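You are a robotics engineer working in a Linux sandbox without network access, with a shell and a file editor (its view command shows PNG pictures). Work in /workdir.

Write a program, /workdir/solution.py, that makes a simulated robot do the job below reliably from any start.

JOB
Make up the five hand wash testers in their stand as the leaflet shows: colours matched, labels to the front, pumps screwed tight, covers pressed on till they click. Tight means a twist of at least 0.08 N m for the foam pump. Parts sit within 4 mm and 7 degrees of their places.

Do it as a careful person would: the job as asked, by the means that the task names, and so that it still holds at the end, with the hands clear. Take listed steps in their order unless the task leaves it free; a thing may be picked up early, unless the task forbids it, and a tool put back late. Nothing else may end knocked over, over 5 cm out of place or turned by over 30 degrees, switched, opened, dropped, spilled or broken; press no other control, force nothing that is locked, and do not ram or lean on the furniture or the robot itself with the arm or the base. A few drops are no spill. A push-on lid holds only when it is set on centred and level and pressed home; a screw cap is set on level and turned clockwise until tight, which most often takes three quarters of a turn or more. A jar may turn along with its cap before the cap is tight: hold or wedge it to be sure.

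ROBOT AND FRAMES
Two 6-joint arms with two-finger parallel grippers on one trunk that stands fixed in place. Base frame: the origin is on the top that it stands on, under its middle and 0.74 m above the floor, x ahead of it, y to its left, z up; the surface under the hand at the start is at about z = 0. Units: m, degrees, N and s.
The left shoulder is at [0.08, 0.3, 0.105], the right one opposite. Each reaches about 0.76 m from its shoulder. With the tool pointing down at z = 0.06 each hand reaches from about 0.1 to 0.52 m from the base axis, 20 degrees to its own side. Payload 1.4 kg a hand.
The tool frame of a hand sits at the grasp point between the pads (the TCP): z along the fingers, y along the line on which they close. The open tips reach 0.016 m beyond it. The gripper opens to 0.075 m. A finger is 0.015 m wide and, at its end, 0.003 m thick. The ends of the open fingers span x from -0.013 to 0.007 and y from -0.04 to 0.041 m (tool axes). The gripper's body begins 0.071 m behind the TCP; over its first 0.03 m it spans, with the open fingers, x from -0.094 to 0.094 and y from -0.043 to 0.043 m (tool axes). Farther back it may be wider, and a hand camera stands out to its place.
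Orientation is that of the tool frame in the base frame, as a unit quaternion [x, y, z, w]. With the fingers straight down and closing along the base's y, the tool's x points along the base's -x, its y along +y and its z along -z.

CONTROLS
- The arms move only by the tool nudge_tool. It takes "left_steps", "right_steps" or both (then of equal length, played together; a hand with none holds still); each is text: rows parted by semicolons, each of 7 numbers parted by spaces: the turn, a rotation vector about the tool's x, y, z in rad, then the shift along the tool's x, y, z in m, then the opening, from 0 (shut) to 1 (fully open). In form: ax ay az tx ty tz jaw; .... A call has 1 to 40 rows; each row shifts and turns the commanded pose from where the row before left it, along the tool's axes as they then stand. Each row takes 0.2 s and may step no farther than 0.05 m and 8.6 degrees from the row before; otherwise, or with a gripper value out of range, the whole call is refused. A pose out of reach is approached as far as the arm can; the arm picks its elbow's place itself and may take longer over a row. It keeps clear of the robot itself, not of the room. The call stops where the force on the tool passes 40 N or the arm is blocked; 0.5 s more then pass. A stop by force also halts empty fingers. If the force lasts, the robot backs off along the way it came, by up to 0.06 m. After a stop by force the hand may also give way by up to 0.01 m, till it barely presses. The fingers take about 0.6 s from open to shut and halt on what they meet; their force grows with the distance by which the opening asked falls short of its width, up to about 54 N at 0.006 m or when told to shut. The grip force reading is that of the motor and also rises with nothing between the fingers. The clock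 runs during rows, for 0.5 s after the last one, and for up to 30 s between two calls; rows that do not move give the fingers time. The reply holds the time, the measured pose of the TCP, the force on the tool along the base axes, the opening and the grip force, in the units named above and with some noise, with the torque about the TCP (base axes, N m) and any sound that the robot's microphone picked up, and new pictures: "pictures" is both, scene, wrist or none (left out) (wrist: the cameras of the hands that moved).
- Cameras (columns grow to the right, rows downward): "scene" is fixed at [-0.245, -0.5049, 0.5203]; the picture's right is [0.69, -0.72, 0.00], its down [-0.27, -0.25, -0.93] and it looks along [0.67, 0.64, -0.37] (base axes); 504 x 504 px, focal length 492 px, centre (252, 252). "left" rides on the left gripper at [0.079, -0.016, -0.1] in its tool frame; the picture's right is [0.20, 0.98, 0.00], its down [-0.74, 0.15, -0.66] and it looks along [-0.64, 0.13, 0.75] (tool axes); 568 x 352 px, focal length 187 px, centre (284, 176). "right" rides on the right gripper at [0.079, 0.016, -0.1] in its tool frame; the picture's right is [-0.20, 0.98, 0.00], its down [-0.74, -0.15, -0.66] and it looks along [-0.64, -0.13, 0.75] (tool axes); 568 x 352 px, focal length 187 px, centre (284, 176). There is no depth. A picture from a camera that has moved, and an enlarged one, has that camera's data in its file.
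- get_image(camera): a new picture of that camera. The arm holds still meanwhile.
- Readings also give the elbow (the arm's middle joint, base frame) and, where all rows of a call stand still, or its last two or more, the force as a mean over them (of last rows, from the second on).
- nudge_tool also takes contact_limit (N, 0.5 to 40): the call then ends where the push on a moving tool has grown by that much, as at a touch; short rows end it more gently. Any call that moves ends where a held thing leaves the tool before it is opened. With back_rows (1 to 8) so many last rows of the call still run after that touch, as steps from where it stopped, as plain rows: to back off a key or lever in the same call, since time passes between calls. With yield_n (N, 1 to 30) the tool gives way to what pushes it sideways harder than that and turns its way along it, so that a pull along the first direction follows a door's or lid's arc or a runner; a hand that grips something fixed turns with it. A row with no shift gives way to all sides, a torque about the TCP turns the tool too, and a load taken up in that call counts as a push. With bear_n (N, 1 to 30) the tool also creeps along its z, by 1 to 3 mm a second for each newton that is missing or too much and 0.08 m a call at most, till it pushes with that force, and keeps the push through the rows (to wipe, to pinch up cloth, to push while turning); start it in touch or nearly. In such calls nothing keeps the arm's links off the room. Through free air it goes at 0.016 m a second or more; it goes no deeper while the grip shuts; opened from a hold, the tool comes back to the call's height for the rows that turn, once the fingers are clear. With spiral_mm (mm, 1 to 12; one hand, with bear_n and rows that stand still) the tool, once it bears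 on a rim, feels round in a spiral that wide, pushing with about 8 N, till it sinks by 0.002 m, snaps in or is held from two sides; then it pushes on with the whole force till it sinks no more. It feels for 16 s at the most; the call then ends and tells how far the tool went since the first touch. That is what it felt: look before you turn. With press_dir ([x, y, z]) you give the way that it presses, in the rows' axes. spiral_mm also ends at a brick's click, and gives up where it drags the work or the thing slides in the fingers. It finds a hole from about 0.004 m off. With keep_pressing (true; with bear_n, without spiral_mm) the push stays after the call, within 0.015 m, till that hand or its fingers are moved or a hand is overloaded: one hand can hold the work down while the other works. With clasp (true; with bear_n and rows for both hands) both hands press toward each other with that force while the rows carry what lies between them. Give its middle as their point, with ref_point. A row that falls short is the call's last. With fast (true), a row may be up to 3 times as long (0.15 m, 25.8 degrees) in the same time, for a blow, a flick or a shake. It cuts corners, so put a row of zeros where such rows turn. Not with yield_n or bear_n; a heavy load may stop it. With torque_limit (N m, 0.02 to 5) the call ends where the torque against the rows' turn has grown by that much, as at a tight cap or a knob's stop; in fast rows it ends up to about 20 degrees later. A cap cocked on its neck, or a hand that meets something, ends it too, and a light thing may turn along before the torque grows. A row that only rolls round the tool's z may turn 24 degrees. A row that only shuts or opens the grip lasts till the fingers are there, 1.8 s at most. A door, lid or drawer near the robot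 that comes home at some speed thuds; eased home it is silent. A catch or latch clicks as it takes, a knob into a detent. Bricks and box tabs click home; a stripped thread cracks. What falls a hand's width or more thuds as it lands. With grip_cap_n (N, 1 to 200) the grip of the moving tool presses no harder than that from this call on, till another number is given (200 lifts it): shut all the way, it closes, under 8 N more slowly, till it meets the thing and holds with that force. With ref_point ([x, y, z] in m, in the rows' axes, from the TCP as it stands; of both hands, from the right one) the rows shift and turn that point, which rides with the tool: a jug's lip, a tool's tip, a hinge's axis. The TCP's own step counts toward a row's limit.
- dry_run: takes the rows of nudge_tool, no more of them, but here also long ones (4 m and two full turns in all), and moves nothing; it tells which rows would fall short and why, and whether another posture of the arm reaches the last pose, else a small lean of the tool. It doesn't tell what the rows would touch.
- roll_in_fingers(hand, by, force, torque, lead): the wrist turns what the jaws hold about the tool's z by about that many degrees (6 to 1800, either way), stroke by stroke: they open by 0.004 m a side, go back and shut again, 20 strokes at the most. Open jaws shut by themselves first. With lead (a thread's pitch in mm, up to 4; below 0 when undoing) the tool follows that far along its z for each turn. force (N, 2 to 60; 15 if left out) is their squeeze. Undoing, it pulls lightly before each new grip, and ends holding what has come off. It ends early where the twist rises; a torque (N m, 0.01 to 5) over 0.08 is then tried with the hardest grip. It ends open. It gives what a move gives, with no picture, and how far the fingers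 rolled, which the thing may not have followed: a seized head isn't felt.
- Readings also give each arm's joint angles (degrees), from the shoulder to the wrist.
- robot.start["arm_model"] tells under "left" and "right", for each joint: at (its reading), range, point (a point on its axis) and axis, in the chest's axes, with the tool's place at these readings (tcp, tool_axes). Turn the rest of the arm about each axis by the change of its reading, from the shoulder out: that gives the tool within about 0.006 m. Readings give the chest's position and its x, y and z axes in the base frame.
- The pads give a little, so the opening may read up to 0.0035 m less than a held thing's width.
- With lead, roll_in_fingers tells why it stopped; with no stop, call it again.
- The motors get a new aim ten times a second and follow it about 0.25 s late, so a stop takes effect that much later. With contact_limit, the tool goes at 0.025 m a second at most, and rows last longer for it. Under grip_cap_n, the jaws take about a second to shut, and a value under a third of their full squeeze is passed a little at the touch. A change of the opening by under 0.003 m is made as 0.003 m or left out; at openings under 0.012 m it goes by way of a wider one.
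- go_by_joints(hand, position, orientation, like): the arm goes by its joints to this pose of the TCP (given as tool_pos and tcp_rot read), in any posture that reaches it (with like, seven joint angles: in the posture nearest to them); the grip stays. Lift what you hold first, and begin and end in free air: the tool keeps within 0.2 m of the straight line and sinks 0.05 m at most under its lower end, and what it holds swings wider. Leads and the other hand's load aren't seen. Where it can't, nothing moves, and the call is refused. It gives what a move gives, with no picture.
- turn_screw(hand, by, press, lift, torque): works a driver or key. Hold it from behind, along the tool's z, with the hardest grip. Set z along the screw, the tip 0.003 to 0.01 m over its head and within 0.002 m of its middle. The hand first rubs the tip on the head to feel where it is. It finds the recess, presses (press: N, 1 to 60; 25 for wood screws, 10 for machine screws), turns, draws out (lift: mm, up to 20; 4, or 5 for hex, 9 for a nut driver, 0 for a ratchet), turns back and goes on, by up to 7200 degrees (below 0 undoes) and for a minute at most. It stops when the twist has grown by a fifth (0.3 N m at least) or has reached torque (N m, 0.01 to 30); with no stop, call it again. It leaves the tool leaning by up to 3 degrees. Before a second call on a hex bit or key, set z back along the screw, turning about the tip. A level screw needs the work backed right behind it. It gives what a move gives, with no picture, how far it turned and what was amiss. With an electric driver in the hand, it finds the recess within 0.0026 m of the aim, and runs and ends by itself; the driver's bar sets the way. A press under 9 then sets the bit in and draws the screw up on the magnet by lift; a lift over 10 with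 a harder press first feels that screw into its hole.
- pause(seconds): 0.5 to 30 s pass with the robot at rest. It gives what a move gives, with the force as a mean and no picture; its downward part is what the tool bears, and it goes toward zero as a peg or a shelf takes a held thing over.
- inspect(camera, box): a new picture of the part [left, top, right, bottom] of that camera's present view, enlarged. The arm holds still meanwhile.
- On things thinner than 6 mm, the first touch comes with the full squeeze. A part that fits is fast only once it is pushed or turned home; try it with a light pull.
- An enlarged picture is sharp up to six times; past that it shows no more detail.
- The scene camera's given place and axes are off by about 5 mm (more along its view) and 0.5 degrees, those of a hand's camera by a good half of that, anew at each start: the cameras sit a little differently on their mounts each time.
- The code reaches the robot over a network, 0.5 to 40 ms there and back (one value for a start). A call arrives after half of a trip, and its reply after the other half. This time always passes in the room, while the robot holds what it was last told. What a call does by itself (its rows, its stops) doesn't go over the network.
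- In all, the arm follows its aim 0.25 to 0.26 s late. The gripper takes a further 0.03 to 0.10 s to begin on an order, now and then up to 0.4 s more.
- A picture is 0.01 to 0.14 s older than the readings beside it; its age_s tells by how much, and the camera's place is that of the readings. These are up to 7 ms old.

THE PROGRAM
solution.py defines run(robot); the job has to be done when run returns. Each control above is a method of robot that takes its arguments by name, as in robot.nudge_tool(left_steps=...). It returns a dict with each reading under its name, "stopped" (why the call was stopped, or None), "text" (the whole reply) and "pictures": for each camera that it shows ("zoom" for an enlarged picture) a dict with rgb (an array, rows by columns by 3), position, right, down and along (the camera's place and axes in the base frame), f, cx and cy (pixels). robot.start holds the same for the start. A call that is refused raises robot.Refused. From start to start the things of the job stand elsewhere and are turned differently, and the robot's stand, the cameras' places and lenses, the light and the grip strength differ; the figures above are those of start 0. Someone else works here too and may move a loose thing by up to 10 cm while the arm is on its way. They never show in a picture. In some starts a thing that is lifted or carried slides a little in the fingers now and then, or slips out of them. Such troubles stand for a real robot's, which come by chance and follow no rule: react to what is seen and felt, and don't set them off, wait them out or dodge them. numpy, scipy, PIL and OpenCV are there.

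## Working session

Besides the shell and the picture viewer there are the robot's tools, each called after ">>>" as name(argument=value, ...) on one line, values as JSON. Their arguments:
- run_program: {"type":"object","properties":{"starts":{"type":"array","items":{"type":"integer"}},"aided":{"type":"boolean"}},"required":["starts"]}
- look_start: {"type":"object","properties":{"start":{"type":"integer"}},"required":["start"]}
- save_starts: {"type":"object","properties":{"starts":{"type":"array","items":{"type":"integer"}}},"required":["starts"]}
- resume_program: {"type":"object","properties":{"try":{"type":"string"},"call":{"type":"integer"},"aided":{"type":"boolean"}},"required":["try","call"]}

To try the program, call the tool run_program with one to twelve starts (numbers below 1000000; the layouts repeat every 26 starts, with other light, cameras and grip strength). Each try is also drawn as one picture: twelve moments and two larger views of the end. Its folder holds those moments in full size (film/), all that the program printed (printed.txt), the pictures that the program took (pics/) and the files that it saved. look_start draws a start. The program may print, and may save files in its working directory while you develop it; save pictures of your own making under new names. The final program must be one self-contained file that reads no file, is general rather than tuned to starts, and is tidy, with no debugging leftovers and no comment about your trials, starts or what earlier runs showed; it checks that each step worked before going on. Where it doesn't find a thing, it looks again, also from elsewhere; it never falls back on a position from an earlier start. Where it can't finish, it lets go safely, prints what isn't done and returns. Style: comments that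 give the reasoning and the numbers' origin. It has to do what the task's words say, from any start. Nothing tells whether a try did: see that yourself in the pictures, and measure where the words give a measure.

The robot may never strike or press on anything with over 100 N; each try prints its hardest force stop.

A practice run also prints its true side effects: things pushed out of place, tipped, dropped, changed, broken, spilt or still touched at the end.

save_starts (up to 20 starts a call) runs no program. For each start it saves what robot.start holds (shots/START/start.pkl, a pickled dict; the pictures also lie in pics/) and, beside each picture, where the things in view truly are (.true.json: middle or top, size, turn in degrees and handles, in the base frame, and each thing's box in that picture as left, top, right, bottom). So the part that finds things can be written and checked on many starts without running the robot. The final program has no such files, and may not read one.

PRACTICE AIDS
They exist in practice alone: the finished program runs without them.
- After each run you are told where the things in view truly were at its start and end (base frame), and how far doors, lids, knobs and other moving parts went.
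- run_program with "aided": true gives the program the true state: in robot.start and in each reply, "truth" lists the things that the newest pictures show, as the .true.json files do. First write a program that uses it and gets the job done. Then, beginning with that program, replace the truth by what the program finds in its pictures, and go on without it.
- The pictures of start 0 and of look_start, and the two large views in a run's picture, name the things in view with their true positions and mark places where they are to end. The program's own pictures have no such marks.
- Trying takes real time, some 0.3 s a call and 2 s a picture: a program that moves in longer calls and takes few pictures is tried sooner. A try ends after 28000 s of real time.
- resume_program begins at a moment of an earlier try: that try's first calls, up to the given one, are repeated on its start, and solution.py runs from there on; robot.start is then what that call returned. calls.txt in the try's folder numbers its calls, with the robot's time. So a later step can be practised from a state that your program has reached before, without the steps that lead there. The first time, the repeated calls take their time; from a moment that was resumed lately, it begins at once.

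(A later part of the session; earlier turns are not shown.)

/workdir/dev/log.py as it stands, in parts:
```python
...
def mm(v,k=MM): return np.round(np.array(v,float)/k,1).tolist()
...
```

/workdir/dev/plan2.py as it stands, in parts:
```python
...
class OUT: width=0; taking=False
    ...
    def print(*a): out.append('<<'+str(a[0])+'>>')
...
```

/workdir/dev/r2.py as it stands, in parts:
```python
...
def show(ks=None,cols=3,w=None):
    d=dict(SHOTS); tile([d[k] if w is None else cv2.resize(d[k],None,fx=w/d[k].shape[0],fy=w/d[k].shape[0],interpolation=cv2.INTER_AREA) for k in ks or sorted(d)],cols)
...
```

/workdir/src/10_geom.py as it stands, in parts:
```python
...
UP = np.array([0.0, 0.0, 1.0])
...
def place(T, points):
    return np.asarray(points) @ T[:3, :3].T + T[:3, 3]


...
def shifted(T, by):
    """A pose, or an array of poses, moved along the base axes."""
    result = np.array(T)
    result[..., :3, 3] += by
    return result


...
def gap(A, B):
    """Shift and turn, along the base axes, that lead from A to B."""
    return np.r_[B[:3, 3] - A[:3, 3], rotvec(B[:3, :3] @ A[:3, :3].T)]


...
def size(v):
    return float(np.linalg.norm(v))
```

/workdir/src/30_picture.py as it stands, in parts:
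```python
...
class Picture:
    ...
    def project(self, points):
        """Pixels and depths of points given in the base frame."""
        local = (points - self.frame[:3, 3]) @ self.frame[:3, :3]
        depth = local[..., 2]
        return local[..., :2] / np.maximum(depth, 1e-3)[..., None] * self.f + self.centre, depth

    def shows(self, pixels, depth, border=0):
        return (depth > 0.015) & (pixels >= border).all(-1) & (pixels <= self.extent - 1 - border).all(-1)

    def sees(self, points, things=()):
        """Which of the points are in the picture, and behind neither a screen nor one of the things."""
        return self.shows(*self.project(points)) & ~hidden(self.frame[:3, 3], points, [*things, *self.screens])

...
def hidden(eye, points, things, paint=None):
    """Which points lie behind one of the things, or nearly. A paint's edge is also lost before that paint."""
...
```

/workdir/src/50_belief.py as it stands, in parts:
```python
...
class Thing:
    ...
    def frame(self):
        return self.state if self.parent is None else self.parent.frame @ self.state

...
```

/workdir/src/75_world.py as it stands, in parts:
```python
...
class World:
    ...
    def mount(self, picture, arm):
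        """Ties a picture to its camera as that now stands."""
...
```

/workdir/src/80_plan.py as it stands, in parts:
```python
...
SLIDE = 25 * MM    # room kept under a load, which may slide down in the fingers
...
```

```bash
cd /workdir && cat src/50_belief.py src/70_search.py
```

```text
# ---------------------------------------------------------------- what is believed

class Thing:
    """Something with a place. It rides on its parent: a hand, the stand, a bottle or nothing.

    `askew` tells that it does not rest flat on the top, so that its height and lean are not known beforehand.
    """

    def __init__(self, shape, state=None, parent=None, colour=None, name=None):
        self.shape, self.state, self.parent, self.colour, self.name = shape, state, parent, colour, name
        self.slot, self.found, self.askew = None, False, False

    @property
    def frame(self):
        return self.state if self.parent is None else self.parent.frame @ self.state

    def adjust(self, state, step):
        self.state = twisted(state, step)

    def motion(self, n):
        """How it moves (shift at the base origin, turn) with each of the filter's n numbers."""
        M = np.zeros((6, n)) if self.parent is None else self.parent.motion(n)
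        if self.slot is not None:
            M[:, self.slot] = own_axes(self.frame)
        return M


class Part(Thing):
    """A bottle, pump or cover, which is to end at `seat` in the frame of `base`.

    `facing` sums up the signs that a bottle's label is on its -y face. `shunned` lists the arms and hand
    poses with which a step on it went wrong.
    """

    def __init__(self, kind, colour, base):
        super().__init__(kind.shape, np.eye(4), colour=colour, name=f"{colour} {kind.name}")
        self.kind, self.base, self.facing = kind, base, 0.0
        self.seat = pose((POCKET_X[colour] * (kind is BOTTLES), 0, kind.seat))
        self.origin, self.fast, self.sought = None, False, False
        self.moves, self.fastenings, self.shunned = 0, 0, []

    @property
    def goal(self):
        return self.base.frame @ self.seat

    @property
    def placed(self):
        """Whether it is on its base; a bottle also has to be right down, with its label to the front."""
        seated = self.state[0, 0] > 0.9 and self.state[2, 3] < self.kind.seat + 4 * MM
        return self.found and self.parent is self.base and (seated or self.kind is not BOTTLES)

    @property
    def upright(self):
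        return lean_of(self.frame) < 25 * DEG


class Belief:
    """One Kalman filter over all that is known only roughly: cameras, joints and things.

    The readings are degrees off and the pockets leave under a millimetre, so every picture is used to
    correct the arm that took it as well as the things that it shows.
    """

    def __init__(self):
        self.P, self.members = np.zeros((0, 0)), []

    def admit(self, member, sigmas):
        member.slot = slice(len(self.P), len(self.P) + len(sigmas))
        self.P = block_diag(self.P, np.diag(np.square(sigmas)))
        self.members.append(member)
        return member

    def put(self, thing, frame, parent=None):
        """Starts a thing afresh at a place; doubt() then says how well that is known."""
        thing.parent, thing.state = parent, frame if parent is None else inverse(parent.frame) @ frame
        self.P[thing.slot, :] = self.P[:, thing.slot] = 0

    def attach(self, thing, parent):
        """Lets a thing ride on another parent from now on, and keeps all that is known of its place."""
        n, frame = len(self.P), thing.frame
        F = np.eye(n)
        F[thing.slot] = np.linalg.solve(own_axes(frame), thing.motion(n) - (parent.motion(n) if parent else 0))
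        self.P = F @ self.P @ F.T
        thing.parent, thing.state = parent, inverse(parent.frame) @ frame if parent else frame

    def doubt(self, thing, shift_mm, turn_deg, axes=None):
        """Adds doubt along and about the axes of the frame `axes`; by default upright ones at its middle."""
        T = thing.frame
        axes = pose(place(T, thing.shape.middle)) if axes is None else axes
        sigmas = np.r_[np.multiply(shift_mm, MM), np.multiply(turn_deg, DEG)]
        M = np.linalg.solve(own_axes(T), own_axes(axes)) * sigmas
        self.P[thing.slot, thing.slot] += M @ M.T

    def save(self):
        return self.P.copy(), [(m, m.state, getattr(m, "parent", None)) for m in self.members]

    def restore(self, saved):
        self.P = saved[0].copy()
        for member, state, parent in saved[1]:
            member.parent = parent
            member.adjust(state, np.zeros(member.slot.stop - member.slot.start))

    def fit(self, pictures, things, blockers, start=None):
        """Moves the belief until the things' outlines lie on the pictures' edges.

        `start` is a first guess at the correction. Returns for each thing how many outline points
        should show, and at how many of them an edge was found.
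        """
        n, before = len(self.P), [m.state for m in self.members]
        total, first_reach, dropped, P = np.zeros(n) if start is None else start, {}, set(), self.P
        for narrowing in (1, 0.45, 0.2, 0) if start is None else (0.45, 0.3, 0.2, 0):
            for member, state in zip(self.members, before):
                member.adjust(state, total[member.slot])
            groups = []
            for picture in pictures:
                lens = picture.follow_camera(n)
                for thing in things:
                    group = Edges(picture, thing, blockers, thing.motion(n) - lens)
                    if len(group.pull):
                        key = (picture, thing)
                        group.search(max(3, round(narrowing * first_reach.setdefault(key, group.spread(self.P)))))
                        group.used = key not in dropped
                        groups.append(group)
            step = np.zeros(n)
            for patience in (3, 1.5, 1, 1):
                A, b = np.zeros((n, n)), np.zeros(n)
                for group in groups:
                    if group.used:
                        weighted = group.pull.T * group.weights(step, patience)
                        A += group.motion.T @ (weighted @ group.pull) @ group.motion
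                        b += group.motion.T @ (weighted @ group.offset)
                P = np.linalg.solve(np.eye(n) + self.P @ A, self.P)
                step = P @ (b + A @ total) - total
            total = total + step
            # What still finds few edges is elsewhere or hidden, and must not pull at the rest.
            if narrowing < 0.3:
                met = {p: np.concatenate([[1]] + [g.matched(step) for g in groups if g.picture is p]).mean() for p in pictures}
                dropped = {(g.picture, g.thing) for g in groups if g.matched(step).mean() < 0.3 or met[g.picture] < 0.25}
        for member, state in zip(self.members, before):
            member.adjust(state, total[member.slot])
        self.P = (P + P.T) / 2
        for picture in pictures:
            picture.follow_camera(n)
        support = {thing: np.zeros(2) for thing in things}
        for group in groups:
            support[group.thing] += len(group.pull), group.matched(step).sum()
        return support


class Edges:
    """One thing's outline in one picture, and the edges found near it."""

    def __init__(self, picture, thing, blockers, motion):
        self.picture, self.thing, self.motion = picture, thing, motion
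        self.pieces = outline(picture, thing, blockers + picture.screens)
        points = np.vstack([np.zeros((0, 3))] + [piece[1] for piece in self.pieces])
        normals = np.vstack([np.zeros((0, 2))] + [piece[2] for piece in self.pieces])
        pixels, depth = picture.project(points)
        along = np.c_[normals * picture.f, -((pixels - picture.centre) * normals).sum(1)] / depth[:, None]
        along = along @ picture.frame[:3, :3].T
        self.pull = np.c_[along, np.cross(points, along)]
        # Edges are found to 0.35 px and the shapes are good to 0.2 mm.
        self.noise = np.hypot(0.35, (0.2 * MM + picture.unsure) * picture.f / depth)

    def spread(self, P):
        """How far from the outline (px) its edges may lie, by what is not yet known."""
        variance = ((self.pull @ (self.motion @ P @ self.motion.T)) * self.pull).sum(1)
        return min(2.5 * math.sqrt(np.percentile(variance + self.noise ** 2, 75)) + 2, 40)

    def search(self, reach):
        found = [self.picture.find_edges(self.picture.project(points)[0], normals, look, reach)
                 for look, points, normals in self.pieces]
        self.reach = reach
        self.offset, clear = (np.concatenate(column) for column in zip(*found))
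        self.clear = clear > 0.35

    def misfit(self, step):
        return np.abs(self.offset - self.pull @ (self.motion @ step))

    def weights(self, step, patience):
        scale = patience * np.maximum(1.5 * self.noise, self.reach / 6)
        # Neighbouring points err alike, so a whole outline counts as some 25 measurements.
        return self.clear / (1 + (self.misfit(step) / scale) ** 2) ** 2 / self.noise ** 2 * min(1, 25 / len(self.noise))

    def matched(self, step):
        return self.clear & (self.misfit(step) < 2.5 * self.noise)
# ---------------------------------------------------------------- finding things

CELL = 6 * MM
GRID = np.stack(np.meshgrid(np.arange(0.02, 0.74, CELL), np.arange(-0.5, 0.62, CELL), [0.0]), -1)
TOP = GRID.reshape(-1, 3)    # spots all over the work top
COMPASS = ring(0, 1000, n=3)[:, :2]


def paint_of(thing):
    return thing.colour or "wood"


def look_up(image, pixels):
    """The image's values at the pixels; not a number outside it."""
    x, y = np.round(pixels).astype(int).T
    inside = (x >= 0) & (y >= 0) & (x < image.shape[1]) & (y < image.shape[0])
    return np.where(inside, image[y * inside, x * inside], np.nan).T


def unexplained(picture, look, known):
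    """Where the picture shows a paint that none of the known things accounts for."""
    share = picture.share(look).copy()
    for thing in known:
        if paint_of(thing) == look:
            for solid in thing.shape.solids:
                pixels, depth = picture.project(place(thing.frame, solid.coarse))
                if depth.min() > 0.015:
                    hull = cv2.convexHull(np.round(pixels).astype(np.int32))
                    cv2.fillConvexPoly(share, hull, 0)
                    cv2.polylines(share, [hull], True, 0, 3)
    return share


def outline_score(picture, share, shape, frames, tolerance):
    """For each frame: along how much of the painted outline there is paint just inside and none outside."""
    corners = np.vstack([solid.coarse for solid in shape.painted])
    corners = corners[ConvexHull(corners).vertices]
    pixels, depth = picture.project(corners @ frames[:, :3, :3].transpose(0, 2, 1) + frames[:, None, :3, 3])
    ends = np.take_along_axis(pixels, (pixels @ COMPASS.T).argmax(1)[..., None], 1)
    sides = np.roll(ends, -1, 1) - ends
    length = np.linalg.norm(sides, axis=2) + 1e-6
    out = sides[..., ::-1] * (1, -1) / length[..., None]
    out *= np.maximum(tolerance * picture.f / np.maximum(depth.mean(1), 0.03), 2)[:, None, None]
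    score = 0
    for part in (1 / 6, 1 / 2, 5 / 6):
        middle = np.clip(ends + part * sides, -1e4, 1e4)
        score = score + np.nan_to_num(look_up(share, middle - out) * (1 - look_up(share, middle + out))) / 3
    return (score * length).sum(1) / length.sum(1) * (depth.min(1) > 0.015)


def likeliest(thing, frames, pictures, known, count=3):
    """A few of the frames, unlike each other, at which the thing's outline best fits the unexplained paint."""
    shares = [unexplained(picture, paint_of(thing), known) for picture in pictures]
    score = sum(outline_score(p, share, thing.shape, frames, 5 * MM) ** 2 for p, share in zip(pictures, shares))
    best = []
    while len(best) < count and score.max(initial=0) > 0.1:
        best.append(frames[score.argmax()])
        cosines = (frames[:, :3, :3] * best[-1][:3, :3]).sum(1)
        alike = ((np.abs(cosines[:, 0]) > 0.85) | (thing.shape in (PUMP, COVER))) & (cosines[:, 2] > 0.85)
        score[alike & (np.linalg.norm(frames[:, :3, 3] - best[-1][:3, 3], axis=1) < 0.02)] = 0
    return best


def guesses(thing, postures, pictures, known, spots):
    """The likeliest places for a thing, over one of the spots and in one of the postures (frames over the origin)."""
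    hearts = (postures @ np.r_[thing.shape.painted[0].centre, 1])[:, :3]
    votes = np.zeros(len(spots))
    for picture in pictures:
        pixels, depth = picture.project(spots + hearts[0, 2] * UP)
        # Closing the gaps keeps labels and holes from outvoting the paint round them.
        share = cv2.blur(unexplained(picture, paint_of(thing), known), (3, 3))
        filled = cv2.morphologyEx(share, cv2.MORPH_CLOSE, np.ones((15, 15)))
        votes += np.nan_to_num(look_up(filled, np.clip(pixels, -1e4, 1e4))) * (depth > 0.015)
    cells = np.argsort(-votes)[:min(1500, 16000 // len(postures))]
    cells = spots[cells[votes[cells] > 0.5]]
    centred = np.tile(shifted(postures, -hearts * (1, 1, 0)), (len(cells), 1, 1, 1))
    return likeliest(thing, shifted(centred, cells[:, None]).reshape(-1, 4, 4), pictures, known)


def tumbled(part, step_deg):
    """Postures of a part at every slant and heading, in even steps, with the middle of its paint at the origin."""
    spins = [0] if part.kind.round else range(0, 180, step_deg)
    return np.array([standing(0, 0, 0, heading) @ pose(R=rot((0, slant * DEG, 0))) @ standing(0, 0, 0, spin * DEG)
                     for slant in range(0, 181, step_deg) for spin in spins
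                     for heading in np.linspace(0, 2 * math.pi, 1 + round(360 / step_deg * math.sin(slant * DEG)), False)]
                    ) @ pose(-part.shape.painted[0].centre)


def guesses_askew(part, pictures, known, spots):
    """The likeliest places for a part that has fallen onto or against something: first roughly, then finely."""
    space = np.concatenate([spots + UP * z for z in np.arange(15, 120, 10) * MM])
    around = np.array(list(itertools.product((-6, 0, 6), repeat=3))) * MM
    hearts = [place(T, part.shape.painted[0].centre) for T in guesses(part, tumbled(part, 60), pictures, known, space)]
    fine = tumbled(part, 18 if part.kind.round else 26)
    return [frame for heart in hearts for frame in guesses(part, fine, pictures, known, heart + around)]


def slid(state):
    """The places in the hand (tool frame) that a part can reach by sliding along the pads and swinging between them."""
    slides = [pose(PAD + (x * MM, 0, z * MM), rot((0, swing * DEG, 0)))
              for x in range(-28, 29, 4) for z in range(-12, 41, 4) for swing in range(-64, 65, 8)]
    return np.array(slides) @ pose(-PAD) @ state


def along_tube(frame, pictures):
    """A lying pump's frame, turned about its collar until its tube runs along a thin line in the pictures.

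    Its head may be propped up by the nozzle or by something under it, so all flatter slants are tried.
    """
    rest, collar = PUMPS.rests[1], place(frame, PUMPS.grip)
    swings, slants = (grid.ravel() * DEG for grid in np.meshgrid(np.arange(-24, 25, 2), np.arange(0, -17, -2)))
    axes = turns(UP, math.atan2(frame[1, 2], frame[0, 2]) + swings) @ turns((0, 1, 0), slants) @ rest[:3, :3]
    collar[2] = place(rest, PUMPS.grip)[2]
    tube = collar + axes[:, None, :, 2] * (np.arange(3, 40, 4) * MM - PUMPS.grip[2])[:, None]
    score = 0.05 * (slants - np.abs(swings))
    for picture in pictures:
        pixels, depth = picture.project(tube)
        run = pixels[:, :1] - pixels[:, -1:]
        aside = run[..., ::-1] * (1, -1) / (np.linalg.norm(run, axis=2, keepdims=True) + 1e-6)
        aside = aside * np.maximum(4.5 * MM * picture.f / np.maximum(depth, 0.03), 2.5)[..., None]
        left, middle, right = (np.log(picture.sample(pixels + k * aside).mean(2) + 6) for k in (-1, 0, 1))
        lighter = np.clip(middle - np.maximum(left, right), 0, 0.2)
        score = score + (lighter * picture.shows(pixels, depth)).mean(1)
    return pose(collar, axes[score.argmax()]) @ pose(-PUMPS.grip)


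def pocket_row(picture):
    """The likeliest place for the stand: five dark holes in a row, each with wood all round it."""
    light = np.log(picture.rgb.mean(2) + 6)

    def around(image, radius):
        """The image's mean on a circle about each spot, level with the stand's top."""
        pixels, depth = picture.project(TOP + ring(STAND_TOP / MM, radius, n=3)[:, None])
        return look_up(image, np.clip(pixels, -1e4, 1e4)).mean(0) * (depth.min(0) > 0.015)

    # A circle of 31 mm runs between a pocket's corners (29 mm) and the stand's sides (35 mm).
    holes = around(picture.share("wood"), 31) * np.clip(around(light, 31) - around(light, 8), 0, 0.6)
    holes = np.nan_to_num(holes).reshape(GRID.shape[:2])
    # Widened peaks still line up when the camera is some degrees off.
    holes = holes + cv2.dilate(holes, np.ones((3, 3)))
    best = (-1, None)
    for yaw in np.arange(0, 180, 3) * DEG:
        cells = np.outer(list(POCKET_X.values()), (math.sin(yaw), math.cos(yaw))) / CELL
        score = sum(np.roll(holes, cell, (0, 1)) for cell in np.round(cells).astype(int))
        best = max(best, (score.max(), standing(*TOP[score.argmax()], yaw)), key=FIRST)
    return best[1]


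def coarse_correction(belief, picture, things):
    """A first guess for a camera that may be degrees off: the best of many draws from the belief."""
    n = len(belief.P)
    values, vectors = np.linalg.eigh(belief.P)
    draws = np.random.default_rng(0).normal(size=(4000, n)) * np.sqrt(np.maximum(values, 0)) @ vectors.T
    lens, score = picture.follow_camera(n), 0
    for thing in things:
        twists = draws @ (thing.motion(n) - lens).T
        frames = np.tile(thing.frame, (len(draws), 1, 1))
        frames[:, :3] += np.cross(twists[:, 3:, None], thing.frame[None, :3], axis=1)
        frames[:, :3, 3] += twists[:, :3]
        score = score + outline_score(picture, picture.share(paint_of(thing)), thing.shape, frames, 8 * MM) * thing.shape.radius
    return draws[np.argmax(score)]


def wall_seam(pictures, nearest):
    """The y of the dark seam at the foot of the left wall, from `nearest` outward; far off if there is none."""
    across, along = np.arange(nearest, 0.62, MM), np.arange(0.12, 0.6, 4 * MM)
    spots, score = np.stack(np.broadcast_arrays(along, across[:, None], 0.0), -1), 0
    for picture in pictures:
        pixels, depth = picture.project(np.array([spots + (0, aside * MM, 0) for aside in (-9, 0, 9)]))
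        before, on, beyond = (np.log(picture.sample(each).mean(2) + 6) for each in pixels)
        score = score + (np.clip(np.minimum(before, beyond) - on, 0, 0.2) * picture.shows(pixels, depth).all(0)).mean(1)
    return across[score.argmax() if score.max() > 0.2 else -1]
```

```bash
cd /workdir && cat src/30_picture.py; cat dev/full.py dev/log.py dev/tr.sh dev/t38.py
```

```text
# ---------------------------------------------------------------- pictures

# Hue (degrees) and saturation of each paint and of the wood, with the grey top made neutral.
PAINT = {"pink": (-30, 0, 0.27, 0.85), "yellow": (41, 55, 0.62, 1.2), "green": (105, 152, 0.38, 1.2),
         "blue": (207, 234, 0.52, 1.2), "orange": (3, 23.3, 0.5, 1.2), "wood": (22, 41, 0.30, 0.86)}


def hue_and_saturation(rgb):
    hsv = cv2.cvtColor(np.ascontiguousarray(rgb, np.float32), cv2.COLOR_RGB2HSV)
    # Gloss makes orange paler and a little redder. The slant in the hue keeps it apart from the wood.
    hue = (hsv[..., 0] + 60) % 360 - 60 + 7 * (0.9 - hsv[..., 1])
    # Grain makes near-black pixels look colourful, so their saturation is faded out.
    return hue, hsv[..., 1] * np.clip((hsv[..., 2] - 6) / 10, 0, 1)


def paint_share(hue, saturation, look):
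    """0 to 1: how well each pixel matches a paint."""
    low, high, pale, deep = PAINT[look]
    by_hue = np.minimum(hue - low, high - hue) / 4 + 0.5
    by_saturation = np.minimum(saturation - pale, deep - saturation) / 0.1 + 0.5
    return np.clip(by_hue, 0, 1) * np.clip(by_saturation, 0, 1)


def grey_balance(rgb):
    """The colour cast, from the nearly grey pixels: top and walls fill most of a whole picture."""
    pixels = rgb[::3, ::3].reshape(-1, 3).astype(np.float32)
    top = pixels.max(1)
    grey = pixels[(top > 45) & (top < 245) & (top - pixels.min(1) < 0.3 * top)]
    return np.median(grey / grey.mean(1, keepdims=True), 0)


class Picture:
    """A picture with its lens. `frame` is where its `camera` is now believed to have been, and `screens`
    are the robot's own parts and the surroundings, which may be in the way."""

    def __init__(self, data, balance):
        self.camera, self.f = None, data["f"]
        self.centre = np.array([data["cx"], data["cy"]]) - 0.5
        self.rgb = cv2.GaussianBlur(data["rgb"].astype(np.float32) / balance, (0, 0), 0.7)
        self.extent = np.array(self.rgb.shape[1::-1])
        axes = rot(rotvec(np.array([data["right"], data["down"], data["along"]], float).T))
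        self.frame = pose(data["position"], axes)
        self.unsure, self.shares, self.screens = 0.0, {}, []

    def follow_camera(self, n):
        """Takes the camera's newest place, unless it has moved on; tells how the filter moves the picture."""
        if self.unsure:
            return np.zeros((6, n))
        self.frame = self.camera.frame
        return self.camera.motion(n)

    def still(self):
        """A copy that no longer follows or corrects its camera, and is trusted to a millimetre."""
        picture = copy.copy(self)
        picture.unsure = 1 * MM
        picture.screens = [Thing(screen.shape, screen.frame) for screen in self.screens]
        return picture

    def share(self, look):
        if not self.shares:
            hue, saturation = hue_and_saturation(self.rgb)
            self.shares.update({name: paint_share(hue, saturation, name) for name in PAINT})
        return self.shares[look]

    def project(self, points):
        """Pixels and depths of points given in the base frame."""
        local = (points - self.frame[:3, 3]) @ self.frame[:3, :3]
        depth = local[..., 2]
        return local[..., :2] / np.maximum(depth, 1e-3)[..., None] * self.f + self.centre, depth

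    def shows(self, pixels, depth, border=0):
        return (depth > 0.015) & (pixels >= border).all(-1) & (pixels <= self.extent - 1 - border).all(-1)

    def sees(self, points, things=()):
        """Which of the points are in the picture, and behind neither a screen nor one of the things."""
        return self.shows(*self.project(points)) & ~hidden(self.frame[:3, 3], points, [*things, *self.screens])

    def sample(self, pixels):
        pixels = pixels.astype(np.float32)
        return cv2.remap(self.rgb, pixels[..., 0], pixels[..., 1], cv2.INTER_LINEAR, borderMode=cv2.BORDER_REPLICATE)

    def find_edges(self, pixels, normals, look, reach):
        """How far along each outward normal the true edge lies (px), and how clear it is (0 to 1)."""
        band = 4
        steps = np.arange(-reach - band, reach + band + 1)
        lines = pixels[:, None] + steps[:, None] * normals[:, None]
        side = (normals[:, ::-1] * (1, -1))[:, None]
        profile = sum(self.sample(lines + k * side) for k in (-1, 0, 1)) / 3
        if look in PAINT:
            level = paint_share(*hue_and_saturation(profile), look)
        else:
            level = np.log(profile.mean(2) + 6) * (-1.6 if look == "dark" else 2.5)
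        sums = np.cumsum(np.pad(level, ((0, 0), (1, 0))), 1)
        at = np.arange(band, len(steps) - band)
        contrast = ((sums[:, at] - sums[:, at - band]) - (sums[:, at + band + 1] - sums[:, at + 1])) / band
        if look == "white":
            contrast = np.abs(contrast)
        # Of several edges the nearer one is likelier.
        nearness = 1 - 0.5 * (steps[at] / (reach + 1)) ** 2
        best = at[np.argmax(np.tanh(contrast) * nearness, 1)]
        rows = np.arange(len(pixels))
        clear = np.clip(contrast[rows, best - band], 0, 1)
        # A paint's share flips off-centre in a blurred edge; the steepest colour change does not.
        slope = np.zeros(level.shape)
        slope[:, 1:-1] = np.linalg.norm(profile[:, 2:] - profile[:, :-2], axis=2)
        near = best[:, None] + np.arange(-2, 3)
        peak = near[rows, np.argmax(slope[rows[:, None], near], 1)]
        a, b, c = (slope[rows, peak + k] for k in (-1, 0, 1))
        fraction = np.clip((a - c) / np.minimum(2 * (a - 2 * b + c), -1e-6), -0.5, 0.5)
        inside = self.shows(lines[rows, peak], np.ones(len(rows)), border=band)
        return steps[peak] + fraction, clear * inside


def along_loop(picture, loop, spacing):
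    """Evenly spread points on a closed line in space, with their normals out of it in the picture."""
    eye, axis = picture.frame[:3, 3], picture.frame[:3, 2]
    # Only what lies 20 mm or more before the camera counts.
    a, b = loop, np.roll(loop, -1, 0)
    da, db = (a - eye) @ axis, (b - eye) @ axis
    front = np.maximum(da, db) > 0.02
    cut = a + (b - a) * ((0.02 - da) / np.where(da == db, 1, db - da))[:, None]
    a, b = np.where(da[:, None] < 0.02, cut, a), np.where(db[:, None] < 0.02, cut, b)
    (pa, da), (pb, db) = picture.project(a), picture.project(b)
    length = np.linalg.norm(pb - pa, axis=1) * front
    ends = np.cumsum(length)
    marks = np.arange(spacing / 2, ends[-1], max(spacing, ends[-1] / 4000))
    k = np.searchsorted(ends, marks)
    share = 1 - (ends[k] - marks) / length[k]
    share = share * da[k] / (share * da[k] + (1 - share) * db[k])
    points = a[k] + share[:, None] * (b[k] - a[k])
    normals = ((pb - pa)[k] / length[k, None])[:, ::-1] * (1, -1)
    # Which way round the loop runs is judged in space, as part of it may lie behind the camera.
    if np.cross(loop - eye, np.roll(loop, -1, 0) - eye).sum(0) @ (loop.mean(0) - eye) < 0:
        normals = -normals
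    return points, normals


def outline_loop(eye, corners):
    """The corners of a convex piece that make its outline as seen from eye, in order."""
    rays = corners - eye
    rays /= np.linalg.norm(rays, axis=1, keepdims=True)
    axis = unit(rays.mean(0))
    u = unit(np.cross(axis, (0.6, 0.64, 0.48)))
    flat = np.c_[rays @ u, rays @ np.cross(axis, u)] / np.maximum(rays @ axis, 0.02)[:, None]
    return corners[cv2.convexHull(flat.astype(np.float32) * 1000, returnPoints=False).ravel()]


def outline(picture, thing, others, spacing=5):
    """Visible edge points of a thing: a list of (look, points, normals), one for each piece."""
    eye, T = picture.frame[:3, 3], thing.frame
    loops = [(s.look, s, outline_loop(eye, place(T, s.corners))) for s in thing.shape.solids if s.look]
    if (eye - T[:3, 3]) @ T[:3, 2] > thing.shape.high[2]:
        loops += [("dark", None, place(T, rim)) for rim in thing.shape.rims]
    found = []
    for look, solid, loop in loops:
        points, normals = along_loop(picture, loop, spacing)
        keep = picture.shows(*picture.project(points), border=3)
        points, normals = points[keep], normals[keep]
        if not len(points):
            continue
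        look = thing.colour if look == "own" else look
        keep = np.ones(len(points), bool)
        if solid is not None:
            own_eye, own_points = place(inverse(T), eye), place(inverse(T), points)
            for other in thing.shape.solids:
                if other is not solid:
                    before, in_line = other.hides(own_eye, own_points, 0.3 * MM)
                    keep &= ~(in_line if other.look == solid.look else before)
        keep &= ~hidden(eye, points, [o for o in others if o is not thing], look)
        if keep.any():
            found.append((look, points[keep], normals[keep]))
    return found


def hidden(eye, points, things, paint=None):
    """Which points lie behind one of the things, or nearly. A paint's edge is also lost before that paint."""
    result, blur = np.zeros(len(points), bool), 1.5 * MM
    rays = points - eye
    rays /= np.linalg.norm(rays, axis=1, keepdims=True)
    for thing in things:
        to_middle = place(thing.frame, thing.shape.middle) - eye
        near = to_middle @ to_middle - np.maximum(rays @ to_middle, 0) ** 2 < (thing.shape.radius + blur) ** 2
        if near.any():
            back = inverse(thing.frame)
            own_eye, own_points = place(back, eye), place(back, points[near])
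            for solid in thing.shape.solids:
                before, in_line = solid.hides(own_eye, own_points, blur)
                result[near] |= in_line if solid.look == "own" and thing.colour == paint else before
    return result
import traceback
NM={'bottle':'tester bottle','pump':'foam pump','cover':'pump cover'}
def instrument(robot,trace):
    def note(*a): trace.append(f'{robot.t:5.0f}s c{robot.n()} '+' '.join(map(str,a)))
    def tr(part):
        T=[t for t in (robot.truth or []) if t['name']==NM[part.kind.name]]
        if not T: return ''
        c=place(part.frame,part.shape.middle); t=min(T,key=lambda t:size(np.array(t['centre'])-c)); return f"true-est {mm(t['centre']-c)} z{t['centre'][2]} yaw{t['yaw']} tilt{t['tilt']}"
    def wrap_(cls,name,before=None,after=None):
        f=getattr(cls,name)
        def g(s,*a,**k):
            if before: before(s,*a,**k)
            try: r=f(s,*a,**k)
            except Trouble as e:
                robot.why=str(e)
                if not hasattr(e,'told') and 'torque' not in str(e): e.told=1; note('!!',name,e)
                raise
            if after: after(s,r,*a,**k)
            return r
        setattr(cls,name,g)
    def tilt(T): return round(math.degrees(math.acos(min(1,-T[2,2]))))
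    wrap_(Job,'advance',before=lambda s,parts: robot.checkpoint(s))
    wrap_(Handler,'take',lambda s,p,c: note('TAKE',p.name,c.arm.side,f'cost {c.cost:.1f} w {c.width/MM:.0f} tilt {tilt(p.frame@c.grasp)} lean {lean_of(p.frame)/DEG:.0f} facing {p.facing:.1f}',mm(p.frame[:3,3]),tr(p)),
          lambda s,r,p,c: note('  held',mm(c.arm.width),'share',robot.share,mmdeg(gap(pose(PAD),p.state@c.grasp@pose(PAD))),tr(p)))
    wrap_(Planner,'destination',after=lambda s,r,arm,*c,**k: note('  to','home' if r[0] else ('stopover',mm(r[1][:3,3]),round(lean_of(r[1])/DEG)),'tilt',tilt(r[1]@inverse(arm.held.state))))
    def gate0(s,arm,*a): robot.mark=robot.n()
    wrap_(Handler,'pass_gate',gate0,lambda s,r,arm,spin,h,*tol: note('  gate',mm(h),'OK' if r else 'CAUGHT','n',(robot.n()-robot.mark)//4,mmdeg(gap(arm.held.goal@spin,arm.held.frame)),tr(arm.held)))
    wrap_(Handler,'measure',after=lambda s,r,arm,p,g: note('  measure',p.name,r if r is None else mm(r),'share',robot.share,'twist',getattr(robot,'twist',None),tr(p)))
    wrap_(Job,'stroke',after=lambda s,r,arm,*a: robot.why and note('    stop:',robot.why[:110]),before=lambda s,*a: setattr(robot,'why',''))
    wrap_(Job,'screw',lambda s,p: note('SCREW',p.name),lambda s,r,p: note('  fast',p.fast))
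    wrap_(Job,'press',lambda s,p: note('PRESS',p.name),lambda s,r,p: note('  fast',p.fast,'force',robot.peak))
    def lr0(s): robot.lr=(robot.n(),[p.name for p in s.world.things if not p.found],[(p.colour,round(p.facing,1)) for p in s.world.bottles if p.facing<1.5],[p for p in s.world.parts if not p.found])
    wrap_(Surveyor,'look_round',lr0,lambda s,r: robot.n()>robot.lr[0] and note('LOOKED ROUND from',*robot.lr[:3],[(p.name,p.found,mm(p.frame[:3,3]),round(lean_of(p.frame)/DEG),tr(p)) for p in robot.lr[3]]))
    def ex0(s,arm,p): robot.st=p.state
    def ex1(s,r,arm,p):
        robot.share=round(float(r),2); g=gap(robot.st@pose(p.kind.grip),p.state@pose(p.kind.grip))
        if p is arm.held and (size(g[:3])>2.5*MM or size(g[3:])>4*DEG or r<.35): note('    slid',mmdeg(g),'share',robot.share,tr(p))
    wrap_(Surveyor,'examine',ex0,ex1)
    wrap_(World,'relocate',after=lambda s,r,t,share,*a: note('  RELOCATE',t.name,round(share,2),r))
    wrap_(Surveyor,'seen_on_base',after=lambda s,r,arm,p,*a: r or note('  NOT ON BASE',p.name,robot.share,tr(p)))
    wrap_(Surveyor,'shift',after=lambda s,r,arm,c: r and note('   shift',arm.side,mm(arm.frame[:3,3])))
    wrap_(Job,'first_survey',after=lambda s,r: note('SURVEY',[t.name for t in s.world.things if not t.found],'wall',mm(s.planner.fixed[-1].shape.low[1]),'cpu %.0f'%time.process_time()))
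    wrap_(Job,'finish',after=lambda s,r: note('END',[p.name for p in s.world.parts if not s.done(p)]))
    wrap_(Job,'work',after=None); wrap_(Job,'recover'); wrap_(Job,'work_through')
    seen=[]
    def shot(s,r,*a):
        hands=[arm.frame[:3,3] for arm in s.arms]
        for t in robot.truth or []:
            c=np.array(t['centre']); old=[x for x in seen if x[0]==t['name']]
            if min([size(x[1]-c) for x in old]+[1])>.004:
                seen.append((t['name'],c))
                if t['name'] in list(NM.values())+['tester stand','pump holder'] and (t['name']!='foam pump' or abs(c[2]-.081)>.003) and old and robot.n()>22 and min(size(h-c) for h in hands)>.075 and not (RESUME and len(robot.calls)<12): note('  TRUE NEW',t['name'],mm(c),t['yaw'],t.get('tilt'))
    wrap_(World,'shoot',after=shot)
    def fu0(s,pic,sup,w): robot.was={p:(p.found,p.frame) for p in s.parts}
    def fu1(s,r,pic,sup,w):
        for p,(f,T) in robot.was.items():
            if f!=p.found or size(gap(T,p.frame)[:3])>2*MM: note('  MOVED',p.name,p.found,mmdeg(gap(T,p.frame)),sup.get(p),tr(p))
    wrap_(World,'follow_up',fu0,fu1)
    wrap_(World,'turn_about',lambda s,t: robot.n()>24 and t.facing>.3 and note('  FLIP',t.name,t.facing))
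    def sent(s,r,aims,**k):
        if s.opening==0: robot.twist=s.reading('ft_torque')[2]
        if s.opening==0 and not s.held and s.reading('contact_force')[2]>3: robot.peak=s.reading('contact_force')[2]
        h=[l for l in s.reply['text'].splitlines() if l.startswith('heard')]
        if h: note('  ',h)
    robot.peak=0; wrap_(Arm,'send',after=sent)
    robot.moves=[]
    def f0(s,path,pace=1.0,free=True,**k): robot.f=(s.side,s.q.copy(),np.array(path[-1]),s.sag.copy(),free,pace,bool(s.held))
    wrap_(Arm,'follow',f0,lambda s,r,*a,**k: robot.moves.append(robot.f+(s.q.copy(),)))
    return note
def MAIN(J):
    if not RESUME: J.first_survey()
    J.work(); J.finish()
def run(robot):
    robot=Logged(robot); trace=[]; note=instrument(robot,trace); t0=time.process_time(); w0=time.time()
    try:
        if RESUME:
            J=robot.resume(RESUME)
            J.__dict__.setdefault('parked',{a:a.eased(own_side(a,*PARKED)) for a in J.arms}); J.__dict__.setdefault('lookouts',[(a,a.eased(own_side(a,*v))) for v in LOOKOUTS[:4] for a in J.arms])
            for p in J.world.parts: p.__dict__={**vars(Part(p.kind,p.colour,p.base)),**p.__dict__}
        else: J=Job(robot)
        MAIN(J)
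    except Exception:
        trace.append(traceback.format_exc()); print(traceback.format_exc(limit=-2)[-500:])
    finally:
        robot.dump(); robot.save('trace.txt','\n'.join(trace).encode()+b'\n'); robot.save('moves.pkl',pickle.dumps(robot.moves)); robot.trace=trace; print('cpu %.0f wall %.0f'%(time.process_time()-t0,time.time()-w0))
import pickle,time
RESUME=None
class Logged:
    """practice only: records every call"""
    def __init__(s,robot):
        s.r=robot; s.start=robot.start; s.Refused=robot.Refused; s.calls=[]; s.truth=robot.start.get('truth'); s.t=0
    def __getattr__(s,name):
        def call(**kw):
            if name=='nudge_tool': kw.setdefault('pictures','none')
            try: r=getattr(s.r,name)(**kw)
            except s.Refused as e: s.calls.append((name,kw,str(e))); raise
            s.t=r.get('time',s.t)
            if r.get('truth'): s.truth=r['truth']
            q=dict(r); q['pictures']={c:{k:v for k,v in p.items() if k!='rgb'} for c,p in r.get('pictures',{}).items()}
            s.calls.append((name,kw,q)); return r
        return call
    def dump(s): pickle.dump((s.start,s.calls,RESUME),open('log.pkl','wb'))
    def checkpoint(s,S):
        G={id(v):k for k,v in globals().items() if isinstance(v,(type,Shape,Kind,Thing))}
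        class P(pickle.Pickler):
            def persistent_id(_,o): return 'robot' if o is s else G.get(id(o))
        with open(f'ck{len(s.calls)+s.base}.pkl','wb') as f: fs=S.__dict__.pop('first_survey',None); P(f).dump(S)
    base=0
    def n(s): return len(s.calls)+s.base
    def save(s,name,data): open(name,"wb").write(data)
    def resume(s,path):
        s.base=int(path.split('/ck')[-1][:-4]); return load_checkpoint(path,s)
def load_checkpoint(path,robot):
    class U(pickle.Unpickler):
        def persistent_load(_,k): return robot if k=='robot' else globals()[k]
    return U(open(path,'rb')).load()
def mm(v,k=MM): return np.round(np.array(v,float)/k,1).tolist()
def mmdeg(g): return ' '.join(f'{v/MM:.1f}' for v in g[:3])+' / '+' '.join(f'{v/DEG:.1f}' for v in g[3:])
# dev/tr.sh RUN pattern [after]: compact trace lines
grep -A${3:-0} -E "$2" /workdir/runs/$1/trace.txt | grep -v "tile\|leaflet\|^--" | sed -E 's/true-est/t-e/; s/ +/ /g; s/the commanded pose.*//' | cut -c1-${W:-170}
exec(open('/workdir/dev/rp.py').read())
class R: pass
ims=[]
for i in map(int,sys.argv[1:]):
    R.start=pickle.load(open(f'/workdir/shots/{i}/start.pkl','rb')); J=Job(R); p=J.world.develop(R.start['pictures']['scene']); im=draw(p,[],[],1)
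    for a in J.arms:
        B=a.balls(a.q[None],.075)[0]; B=B[B[:,3]>.03]; px,d=p.project(B[:,:3])
        for u,z,r in zip(px,d,B[:,3]):
            if z>.05: cv2.circle(im,tuple(u.round().astype(int)),int(r*p.f/z),(0,255,255),1); cv2.circle(im,tuple(u.round().astype(int)),2,(0,0,255),-1)
    ims.append(im)
tile(ims,len(ims))
```

```bash
cd /workdir && tail -45 runs/032_start65/trace.txt | grep -v "tile\|leaflet" | sed -E 's/true-est/t-e/; s/ +/ /g' | cut -c1-190
```

```text
Traceback (most recent call last):
 File "solution.py", line 2349, in run
 MAIN(J)
 ~~~~^^^
 File "solution.py", line 2340, in MAIN
 J.work(); J.finish()
 ~~~~~~^^
 File "solution.py", line 2281, in g
 try: r=f(s,*a,**k)
 ~^^^^^^^^^^
 File "solution.py", line 2200, in work
 self.work_through(parts)
 ~~~~~~~~~~~~~~~~~^^^^^^^
 File "solution.py", line 2281, in g
 try: r=f(s,*a,**k)
 ~^^^^^^^^^^
 File "solution.py", line 2190, in work_through
 self.advance(waiting)
 ~~~~~~~~~~~~^^^^^^^^^
 File "solution.py", line 2281, in g
 try: r=f(s,*a,**k)
 ~^^^^^^^^^^
 File "solution.py", line 2157, in advance
 self.deliver(carries[part].arm)
 ~~~~~~~~~~~~^^^^^^^^^^^^^^^^^^^
 File "solution.py", line 2002, in deliver
 seen = self.examine(arm, part) > 0.2
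 ~~~~~~~~~~~~^^^^^^^^^^^
 File "solution.py", line 2281, in g
 try: r=f(s,*a,**k)
 ~^^^^^^^^^^
 File "solution.py", line 1825, in examine
 share = self.fit_in_hand(arm, pictures) if held else share_met(world.fit(*pictures)[part])
 ~~~~~~~~~~~~~~~~^^^^^^^^^^^^^^^
 File "solution.py", line 1842, in fit_in_hand
 for part.state, amount, discount in trials():
 ~~~~~~^^
 File "solution.py", line 1838, in trials
 for frame in likeliest(part, arm.frame @ slid(part.state), pictures, self.world.known(part), 4):
 ~~~~~~~~~^^^^^^^^^^^^^^^^^^^^^^^^^^^^^^^^^^^^^^^^^^^^^^^^^^^^^^^^^^^^^^^^^^^^^^^^^
 File "solution.py", line 1076, in likeliest
 while len(best) < count and score.max(initial=0) > 0.1:
 ^^^^^^^^^
AttributeError: 'int' object has no attribute 'max'
```

```bash
cd /workdir && cat dev/r2.py dev/rp.py dev/calls.py; ls runs/032_start65/ | tr '\n' ' '; nproc; free -g | head -2
```

```text
# replay a run through the current src + dev file; keeps pictures with overlays
exec(open('/workdir/dev/rp.py').read())
import traceback
exec(open('/workdir/dev/log.py').read()); Logged=lambda r:r
for f in sys.argv[2].split(','):
    if f=='own': f=sys.argv[1]+'/solution.py'
    exec(compile(open(f).read(),f,'exec'))
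Logged=lambda r:r
R=Replay(sys.argv[1]); R.dump=R.checkpoint=R.save=lambda *a:None; RESUME=R.resumed; R.base=int(RESUME.split('/ck')[-1][:-4]) if RESUME else 0; R.n=lambda:R.k+R.base; R.resume=lambda p:load_checkpoint(p,R)
if 'CK' in os.environ: RESUME=sys.argv[1]+'/ck'+os.environ['CK']+'.pkl'; R.k=int(os.environ['CK'])-R.base
class Calls:
    def __len__(s): return R.k
    def __getitem__(s,i): return CALLS[i]
SHOTS=[]; SC=int(os.environ.get("SC",1))
_fit=World.fit
def fit(self,*ps):
    r=_fit(self,*ps); globals()['W']=self
    for i,p in enumerate(ps):
        k=R.n()-len(ps)+1+i
        if not WANT or k in WANT: SHOTS.append((k,draw(p,self.known(),self.known(),SC))); PICS[k]=p
    return r
PICS={}; WANT=[int(v) for v in os.environ.get('WANT','').split()]
_shoot=World.shoot
def shoot(*a):
    if WANT and R.n()>=max(WANT): raise End()
    return _shoot(*a)
World.shoot=shoot
World.fit=fit
try: run(R)
except End: print('end of log')
except Exception as e:
    traceback.print_exc(limit=-2); tb=e.__traceback__
    while tb.tb_next: tb=tb.tb_next
    L=tb.tb_frame.f_locals
def show(ks=None,cols=3,w=None):
    d=dict(SHOTS); tile([d[k] if w is None else cv2.resize(d[k],None,fx=w/d[k].shape[0],fy=w/d[k].shape[0],interpolation=cv2.INTER_AREA) for k in ks or sorted(d)],cols)
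if len(sys.argv)>3: exec(sys.argv[3])
# offline replay helpers
import pickle,sys,glob,time,os
os.environ["OPENBLAS_NUM_THREADS"]="1"
for f in sorted(glob.glob('/workdir/src/*.py')): exec(compile(open(f).read(),f,'exec'))
np.set_printoptions(precision=2,suppress=True,linewidth=170)
class End(BaseException): pass
class Replay:
    class Refused(Exception): pass
    def __init__(s,d):
        s.d=d; s.start,s.calls,s.resumed=(pickle.load(open(d+'/log.pkl','rb'))+(None,))[:3]; s.k=0; F=iter(sorted((f for f in glob.glob(d+'/pics/*.png') if '/000_' not in f),key=lambda f:int(f.split('/')[-1].split('_')[0])))
        s.files={k+1:{c:next(F,None) for c in sorted(r['pictures'])} for k,(n,kw,r) in enumerate(s.calls) if not isinstance(r,str)}; s.truth=s.start.get('truth'); s.t=0
    def __getattr__(s,name):
        def call(**kw):
            if name=='dry_run' and (s.k>=len(s.calls) or s.calls[s.k][0]!=name): return {'every row is in reach':True}
            while s.k<len(s.calls) and s.calls[s.k][0]!=name: print('   (skip',s.k+1,s.calls[s.k][0],'wanted',name,')'); s.k+=1
            if s.k>=len(s.calls): raise End()
            n,k0,r=s.calls[s.k]; s.k+=1
            if isinstance(r,str): raise s.Refused(r)
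            r=dict(r); s.t=r.get('time',s.t); s.truth=r.get('truth') or s.truth
            r['pictures']={c:dict(p,rgb=cv2.imdecode(p['rgb'],1) if 'rgb' in p else cv2.imread(s.files[s.k][c])[:,:,::-1]) for c,p in r['pictures'].items()}
            return r
        return call
def draw(p,things,blockers,sc=1):
    im=cv2.resize((255*(np.clip(p.rgb,0,255)/255)**.7).astype(np.uint8)[:,:,::-1],None,fx=sc,fy=sc,interpolation=cv2.INTER_CUBIC).copy()
    for o in things:
        for look,X,n in outline(p,o,blockers+p.screens,spacing=5/sc):
            for u in p.project(X)[0]: cv2.circle(im,tuple(np.round(((u+.5)*sc-.5)*16).astype(int)),10,(255,255,0),-1,16,4)
    return im
def tile(ims,cols,out='/workdir/dev/m.png'):
    h=max(i.shape[0] for i in ims);w=max(i.shape[1] for i in ims); ims=[np.pad(i,((0,h-i.shape[0]),(0,w-i.shape[1]),(0,0))) for i in ims]
    ims+=[0*ims[0]]*(-len(ims)%cols); cv2.imwrite(out,np.vstack([np.hstack(ims[k:k+cols]) for k in range(0,len(ims),cols)]))
NAMES={'bottle':'tester bottle','pump':'foam pump','cover':'pump cover','stand':'tester stand'}
def compare(W,truth):
    # errors after the best planar alignment
    rows=[]
    for t in W.known():
        nm=NAMES.get(t.name.split()[-1]); c=place(t.frame,t.shape.middle); T=[x for x in truth if x['name']==nm]
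        if T: x=min(T,key=lambda x:size(x['centre']-c)); rows.append((t,c,np.array(x['centre']),x))
    if len(rows)<3: return 'too few'
    A=np.array([r[1] for r in rows]);B=np.array([r[2] for r in rows]); w=np.ones(len(A))
    for it in range(6):
        x=np.linalg.lstsq(np.vstack([np.c_[w,0*w,-A[:,1]*w],np.c_[0*w,w,A[:,0]*w]]),np.r_[(B-A)[:,0]*w,(B-A)[:,1]*w],rcond=None)[0]
        e=B-A-np.c_[x[0]-x[2]*A[:,1],x[1]+x[2]*A[:,0],0*w]; d=np.linalg.norm(e,axis=1)/MM; w=1/(1+(d/3)**2)
    bad=[f'{r[0].name}:{dd:.0f}mm' for r,dd in zip(rows,d) if dd>4]
    bad+=[f'{r[0].name}:yaw{wrap(yaw_of(r[0].frame)+x[2]-r[3]["yaw"]*DEG)/DEG:.0f}' for r in rows if r[0].shape in(BOTTLE,STAND) and abs(wrap(yaw_of(r[0].frame)+x[2]-r[3]['yaw']*DEG))>4*DEG]
    return f'gauge {x[0]/MM:.0f},{x[1]/MM:.0f},{x[2]/DEG:.1f} median {np.median(d):.1f} bad {bad} missing {[t.name for t in W.things if not t.found]}'
import pickle,sys,numpy as np
np.set_printoptions(precision=2,suppress=True,linewidth=200)
st,calls=pickle.load(open(sys.argv[1]+'/log.pkl','rb'))[:2]; side=sys.argv[2]
for k in range(int(sys.argv[3]),int(sys.argv[4])):
    n,kw,r=calls[k-1]
    if isinstance(r,str): print(k,n,r); continue
    if side+'_tool_pos' not in r: print(k,n,list(r),r['text'][:200]); continue
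    rows=kw.get(side+'_steps'); s=''
    if rows:
        R=np.array([[float(v) for v in x.split()] for x in rows.split(';')]); s=f'{len(R)} rows sum {np.degrees(R[:,:3].sum(0))} {R[:,3:6].sum(0)*1e3}'
    print(k,n[:5],r.get('time'),np.array(r[side+'_joint angles'])[[0,1,3,4,5,6]],np.array(r[side+'_tool_pos'])*1e3,'F',np.array(r[side+'_contact_force']),s,r['stopped'] or '')
    if len(sys.argv)>5: print('    ',r['text'][:int(sys.argv[5])])
calls.txt ck101.pkl ck131.pkl ck171.pkl ck200.pkl ck239.pkl ck275.pkl ck308.pkl ck31.pkl ck70.pkl film film.png log.pkl moves.pkl pics printed.txt solution.py trace.txt 2
               total        used        free      shared  buff/cache   available
Mem:               3           0           3           0           0           3
```

```bash
cd /workdir && grep -n "^ *[0-9]*s c3[0-9][0-9]" runs/032_start65/trace.txt | grep -v "tile\|leaflet" | sed -E 's/true-est/t-e/; s/ +/ /g' | cut -c1-200; python3 dev/calls.py runs/032_start65 left 325 345 2>&1 | cut -c1-200 | head -30; python3 dev/calls.py runs/032_start65 right 325 345 2>&1 | cut -c1-200 | head -30
```

```text
60: 371s c301 gate 14.0 OK n 0 -0.6 -0.1 13.9 / -0.0 0.2 0.0 t-e [0.4, -1.4, -1.0] z0.065 yaw-78.0 tilt0
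61: 373s c304 gate 0.0 OK n 0 -0.6 -0.5 0.9 / -0.1 0.1 0.1 t-e [0.5, -0.1, -1.0] z0.052 yaw-77.0 tilt0
62: 377s c308 measure yellow bottle 0.5 share 0.9 twist 0.01 t-e [0.6, -0.1, -0.6] z0.052 yaw-77.0 tilt0
63: 377s c308 TAKE green pump left cost 11.6 w 4 tilt 15 lean 107 facing 0.0 [464.6, 68.7, 36.0] t-e [0.1, -0.7, 0.7] z0.022 yaw62.0 tilt106
64: 398s c324 held 3.1 share 0.69 0.4 0.1 0.9 / -0.1 -0.7 0.1 t-e [-0.1, -0.5, 0.8] z0.038 yaw60.0 tilt106
65: 398s c324 to ('stopover', [136.6, -4.1, 36.0], 106) tilt 3
66: 403s c326 shift right [380.3, -300.0, 268.7]
325 dry_run ['stopped', 'text', 'every row is in reach', 'truth', 'pictures'] every row is in reach
326 nudge 402.7 [21.7 45.  58.6 65.5 81.7 42.3] [478.2  76.3  56.2] F [-2.4  1.1 -1.5]  
327 get_image ['stopped', 'text', 'taken', 'truth', 'pictures'] taken
328 dry_run ['stopped', 'text', 'every row is in reach', 'truth', 'pictures'] every row is in reach
329 nudge 407.3 [73.  20.8 89.2 67.5 90.8 11.1] [151.1 -19.1  82.3] F [ 1.8 -4.5  1.1] 19 rows sum [-2.18 12.44 81.87] [ 301.74 -214.75  -37.49] 
330 get_image ['stopped', 'text', 'taken', 'truth', 'pictures'] taken
Traceback (most recent call last):
  File "/workdir/dev/calls.py", line 5, in <module>
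    n,kw,r=calls[k-1]
           ~~~~~^^^^^
IndexError: list index out of range
325 dry_run ['stopped', 'text', 'every row is in reach', 'truth', 'pictures'] every row is in reach
326 nudge 402.7 [-1.3 -1.1 73.4 75.  87.9  0.9] [ 383.1 -301.   274.4] F [2.4 0.2 1.7] 9 rows sum [16.53 -1.32 24.76] [ -56.92 -162.99   27.83] 
327 get_image ['stopped', 'text', 'taken', 'truth', 'pictures'] taken
328 dry_run ['stopped', 'text', 'every row is in reach', 'truth', 'pictures'] every row is in reach
329 nudge 407.3 [-1.3 -1.1 73.4 75.  88.   0.9] [ 383.1 -300.9  274.3] F [ 0.   0.7 -0.1]  
330 get_image ['stopped', 'text', 'taken', 'truth', 'pictures'] taken
Traceback (most recent call last):
  File "/workdir/dev/calls.py", line 5, in <module>
    n,kw,r=calls[k-1]
           ~~~~~^^^^^
IndexError: list index out of range
```

```bash
cd /workdir && cat > /tmp/c.py <<'E'
w=W; a=w.arms[0]; part=a.held
print('hand',mm(a.frame[:3,3]),'part',mm(part.frame[:3,3]),mm(place(part.frame,part.shape.middle)))
near_goal = size(gap(part.frame, part.goal)[:3]) < 0.1
frames = [part.frame, part.goal if near_goal else shifted(part.frame, -UP * SLIDE)]
F=np.vstack([place(T, part.shape.corners) for T in frames])
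for arm in [a,a.partner,None]:
    p=w.mount(w.whole[arm.side if arm else 'scene'],arm)
    print(arm and arm.side, p.shows(*p.project(F)).mean(), p.sees(F).mean(), [ (round(hidden(p.frame[:3,3],F,[s]).mean(),2)) for s in p.screens])
show(cols=3,w=380)
E
CK=308 WANT="322 323 324 327 330 331" python3 dev/r2.py runs/032_start65 dev/full.py "$(cat /tmp/c.py)" 2>&1 | tail -8 | cut -c1-250
```

```text
                                ^^^^^^^^^
AttributeError: 'int' object has no attribute 'max'

cpu 9 wall 9
hand [144.9, -18.9, 80.5] part [137.8, -6.3, 75.6] [162.6, -48.2, 61.1]
left 1.0 0.11519607843137254 [np.float64(0.23), np.float64(0.83), np.float64(0.0), np.float64(0.0), np.float64(0.0), np.float64(0.0), np.float64(0.0), np.float64(0.0), np.float64(0.0), np.float64(0.0), np.float64(0.0), np.float64(0.0), np.float64(0.0
right 0.0 0.0 [np.float64(0.02), np.float64(0.06), np.float64(0.0), np.float64(0.0), np.float64(0.0), np.float64(0.0), np.float64(0.03), np.float64(0.0), np.float64(0.0), np.float64(0.0), np.float64(0.0), np.float64(0.0), np.float64(0.0), np.float64(
None 1.0 0.0 [np.float64(0.0), np.float64(0.05), np.float64(0.0), np.float64(0.0), np.float64(0.16), np.float64(0.0), np.float64(0.39), np.float64(0.0), np.float64(0.0), np.float64(0.0), np.float64(0.68), np.float64(0.0), np.float64(0.0), np.float64(
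```

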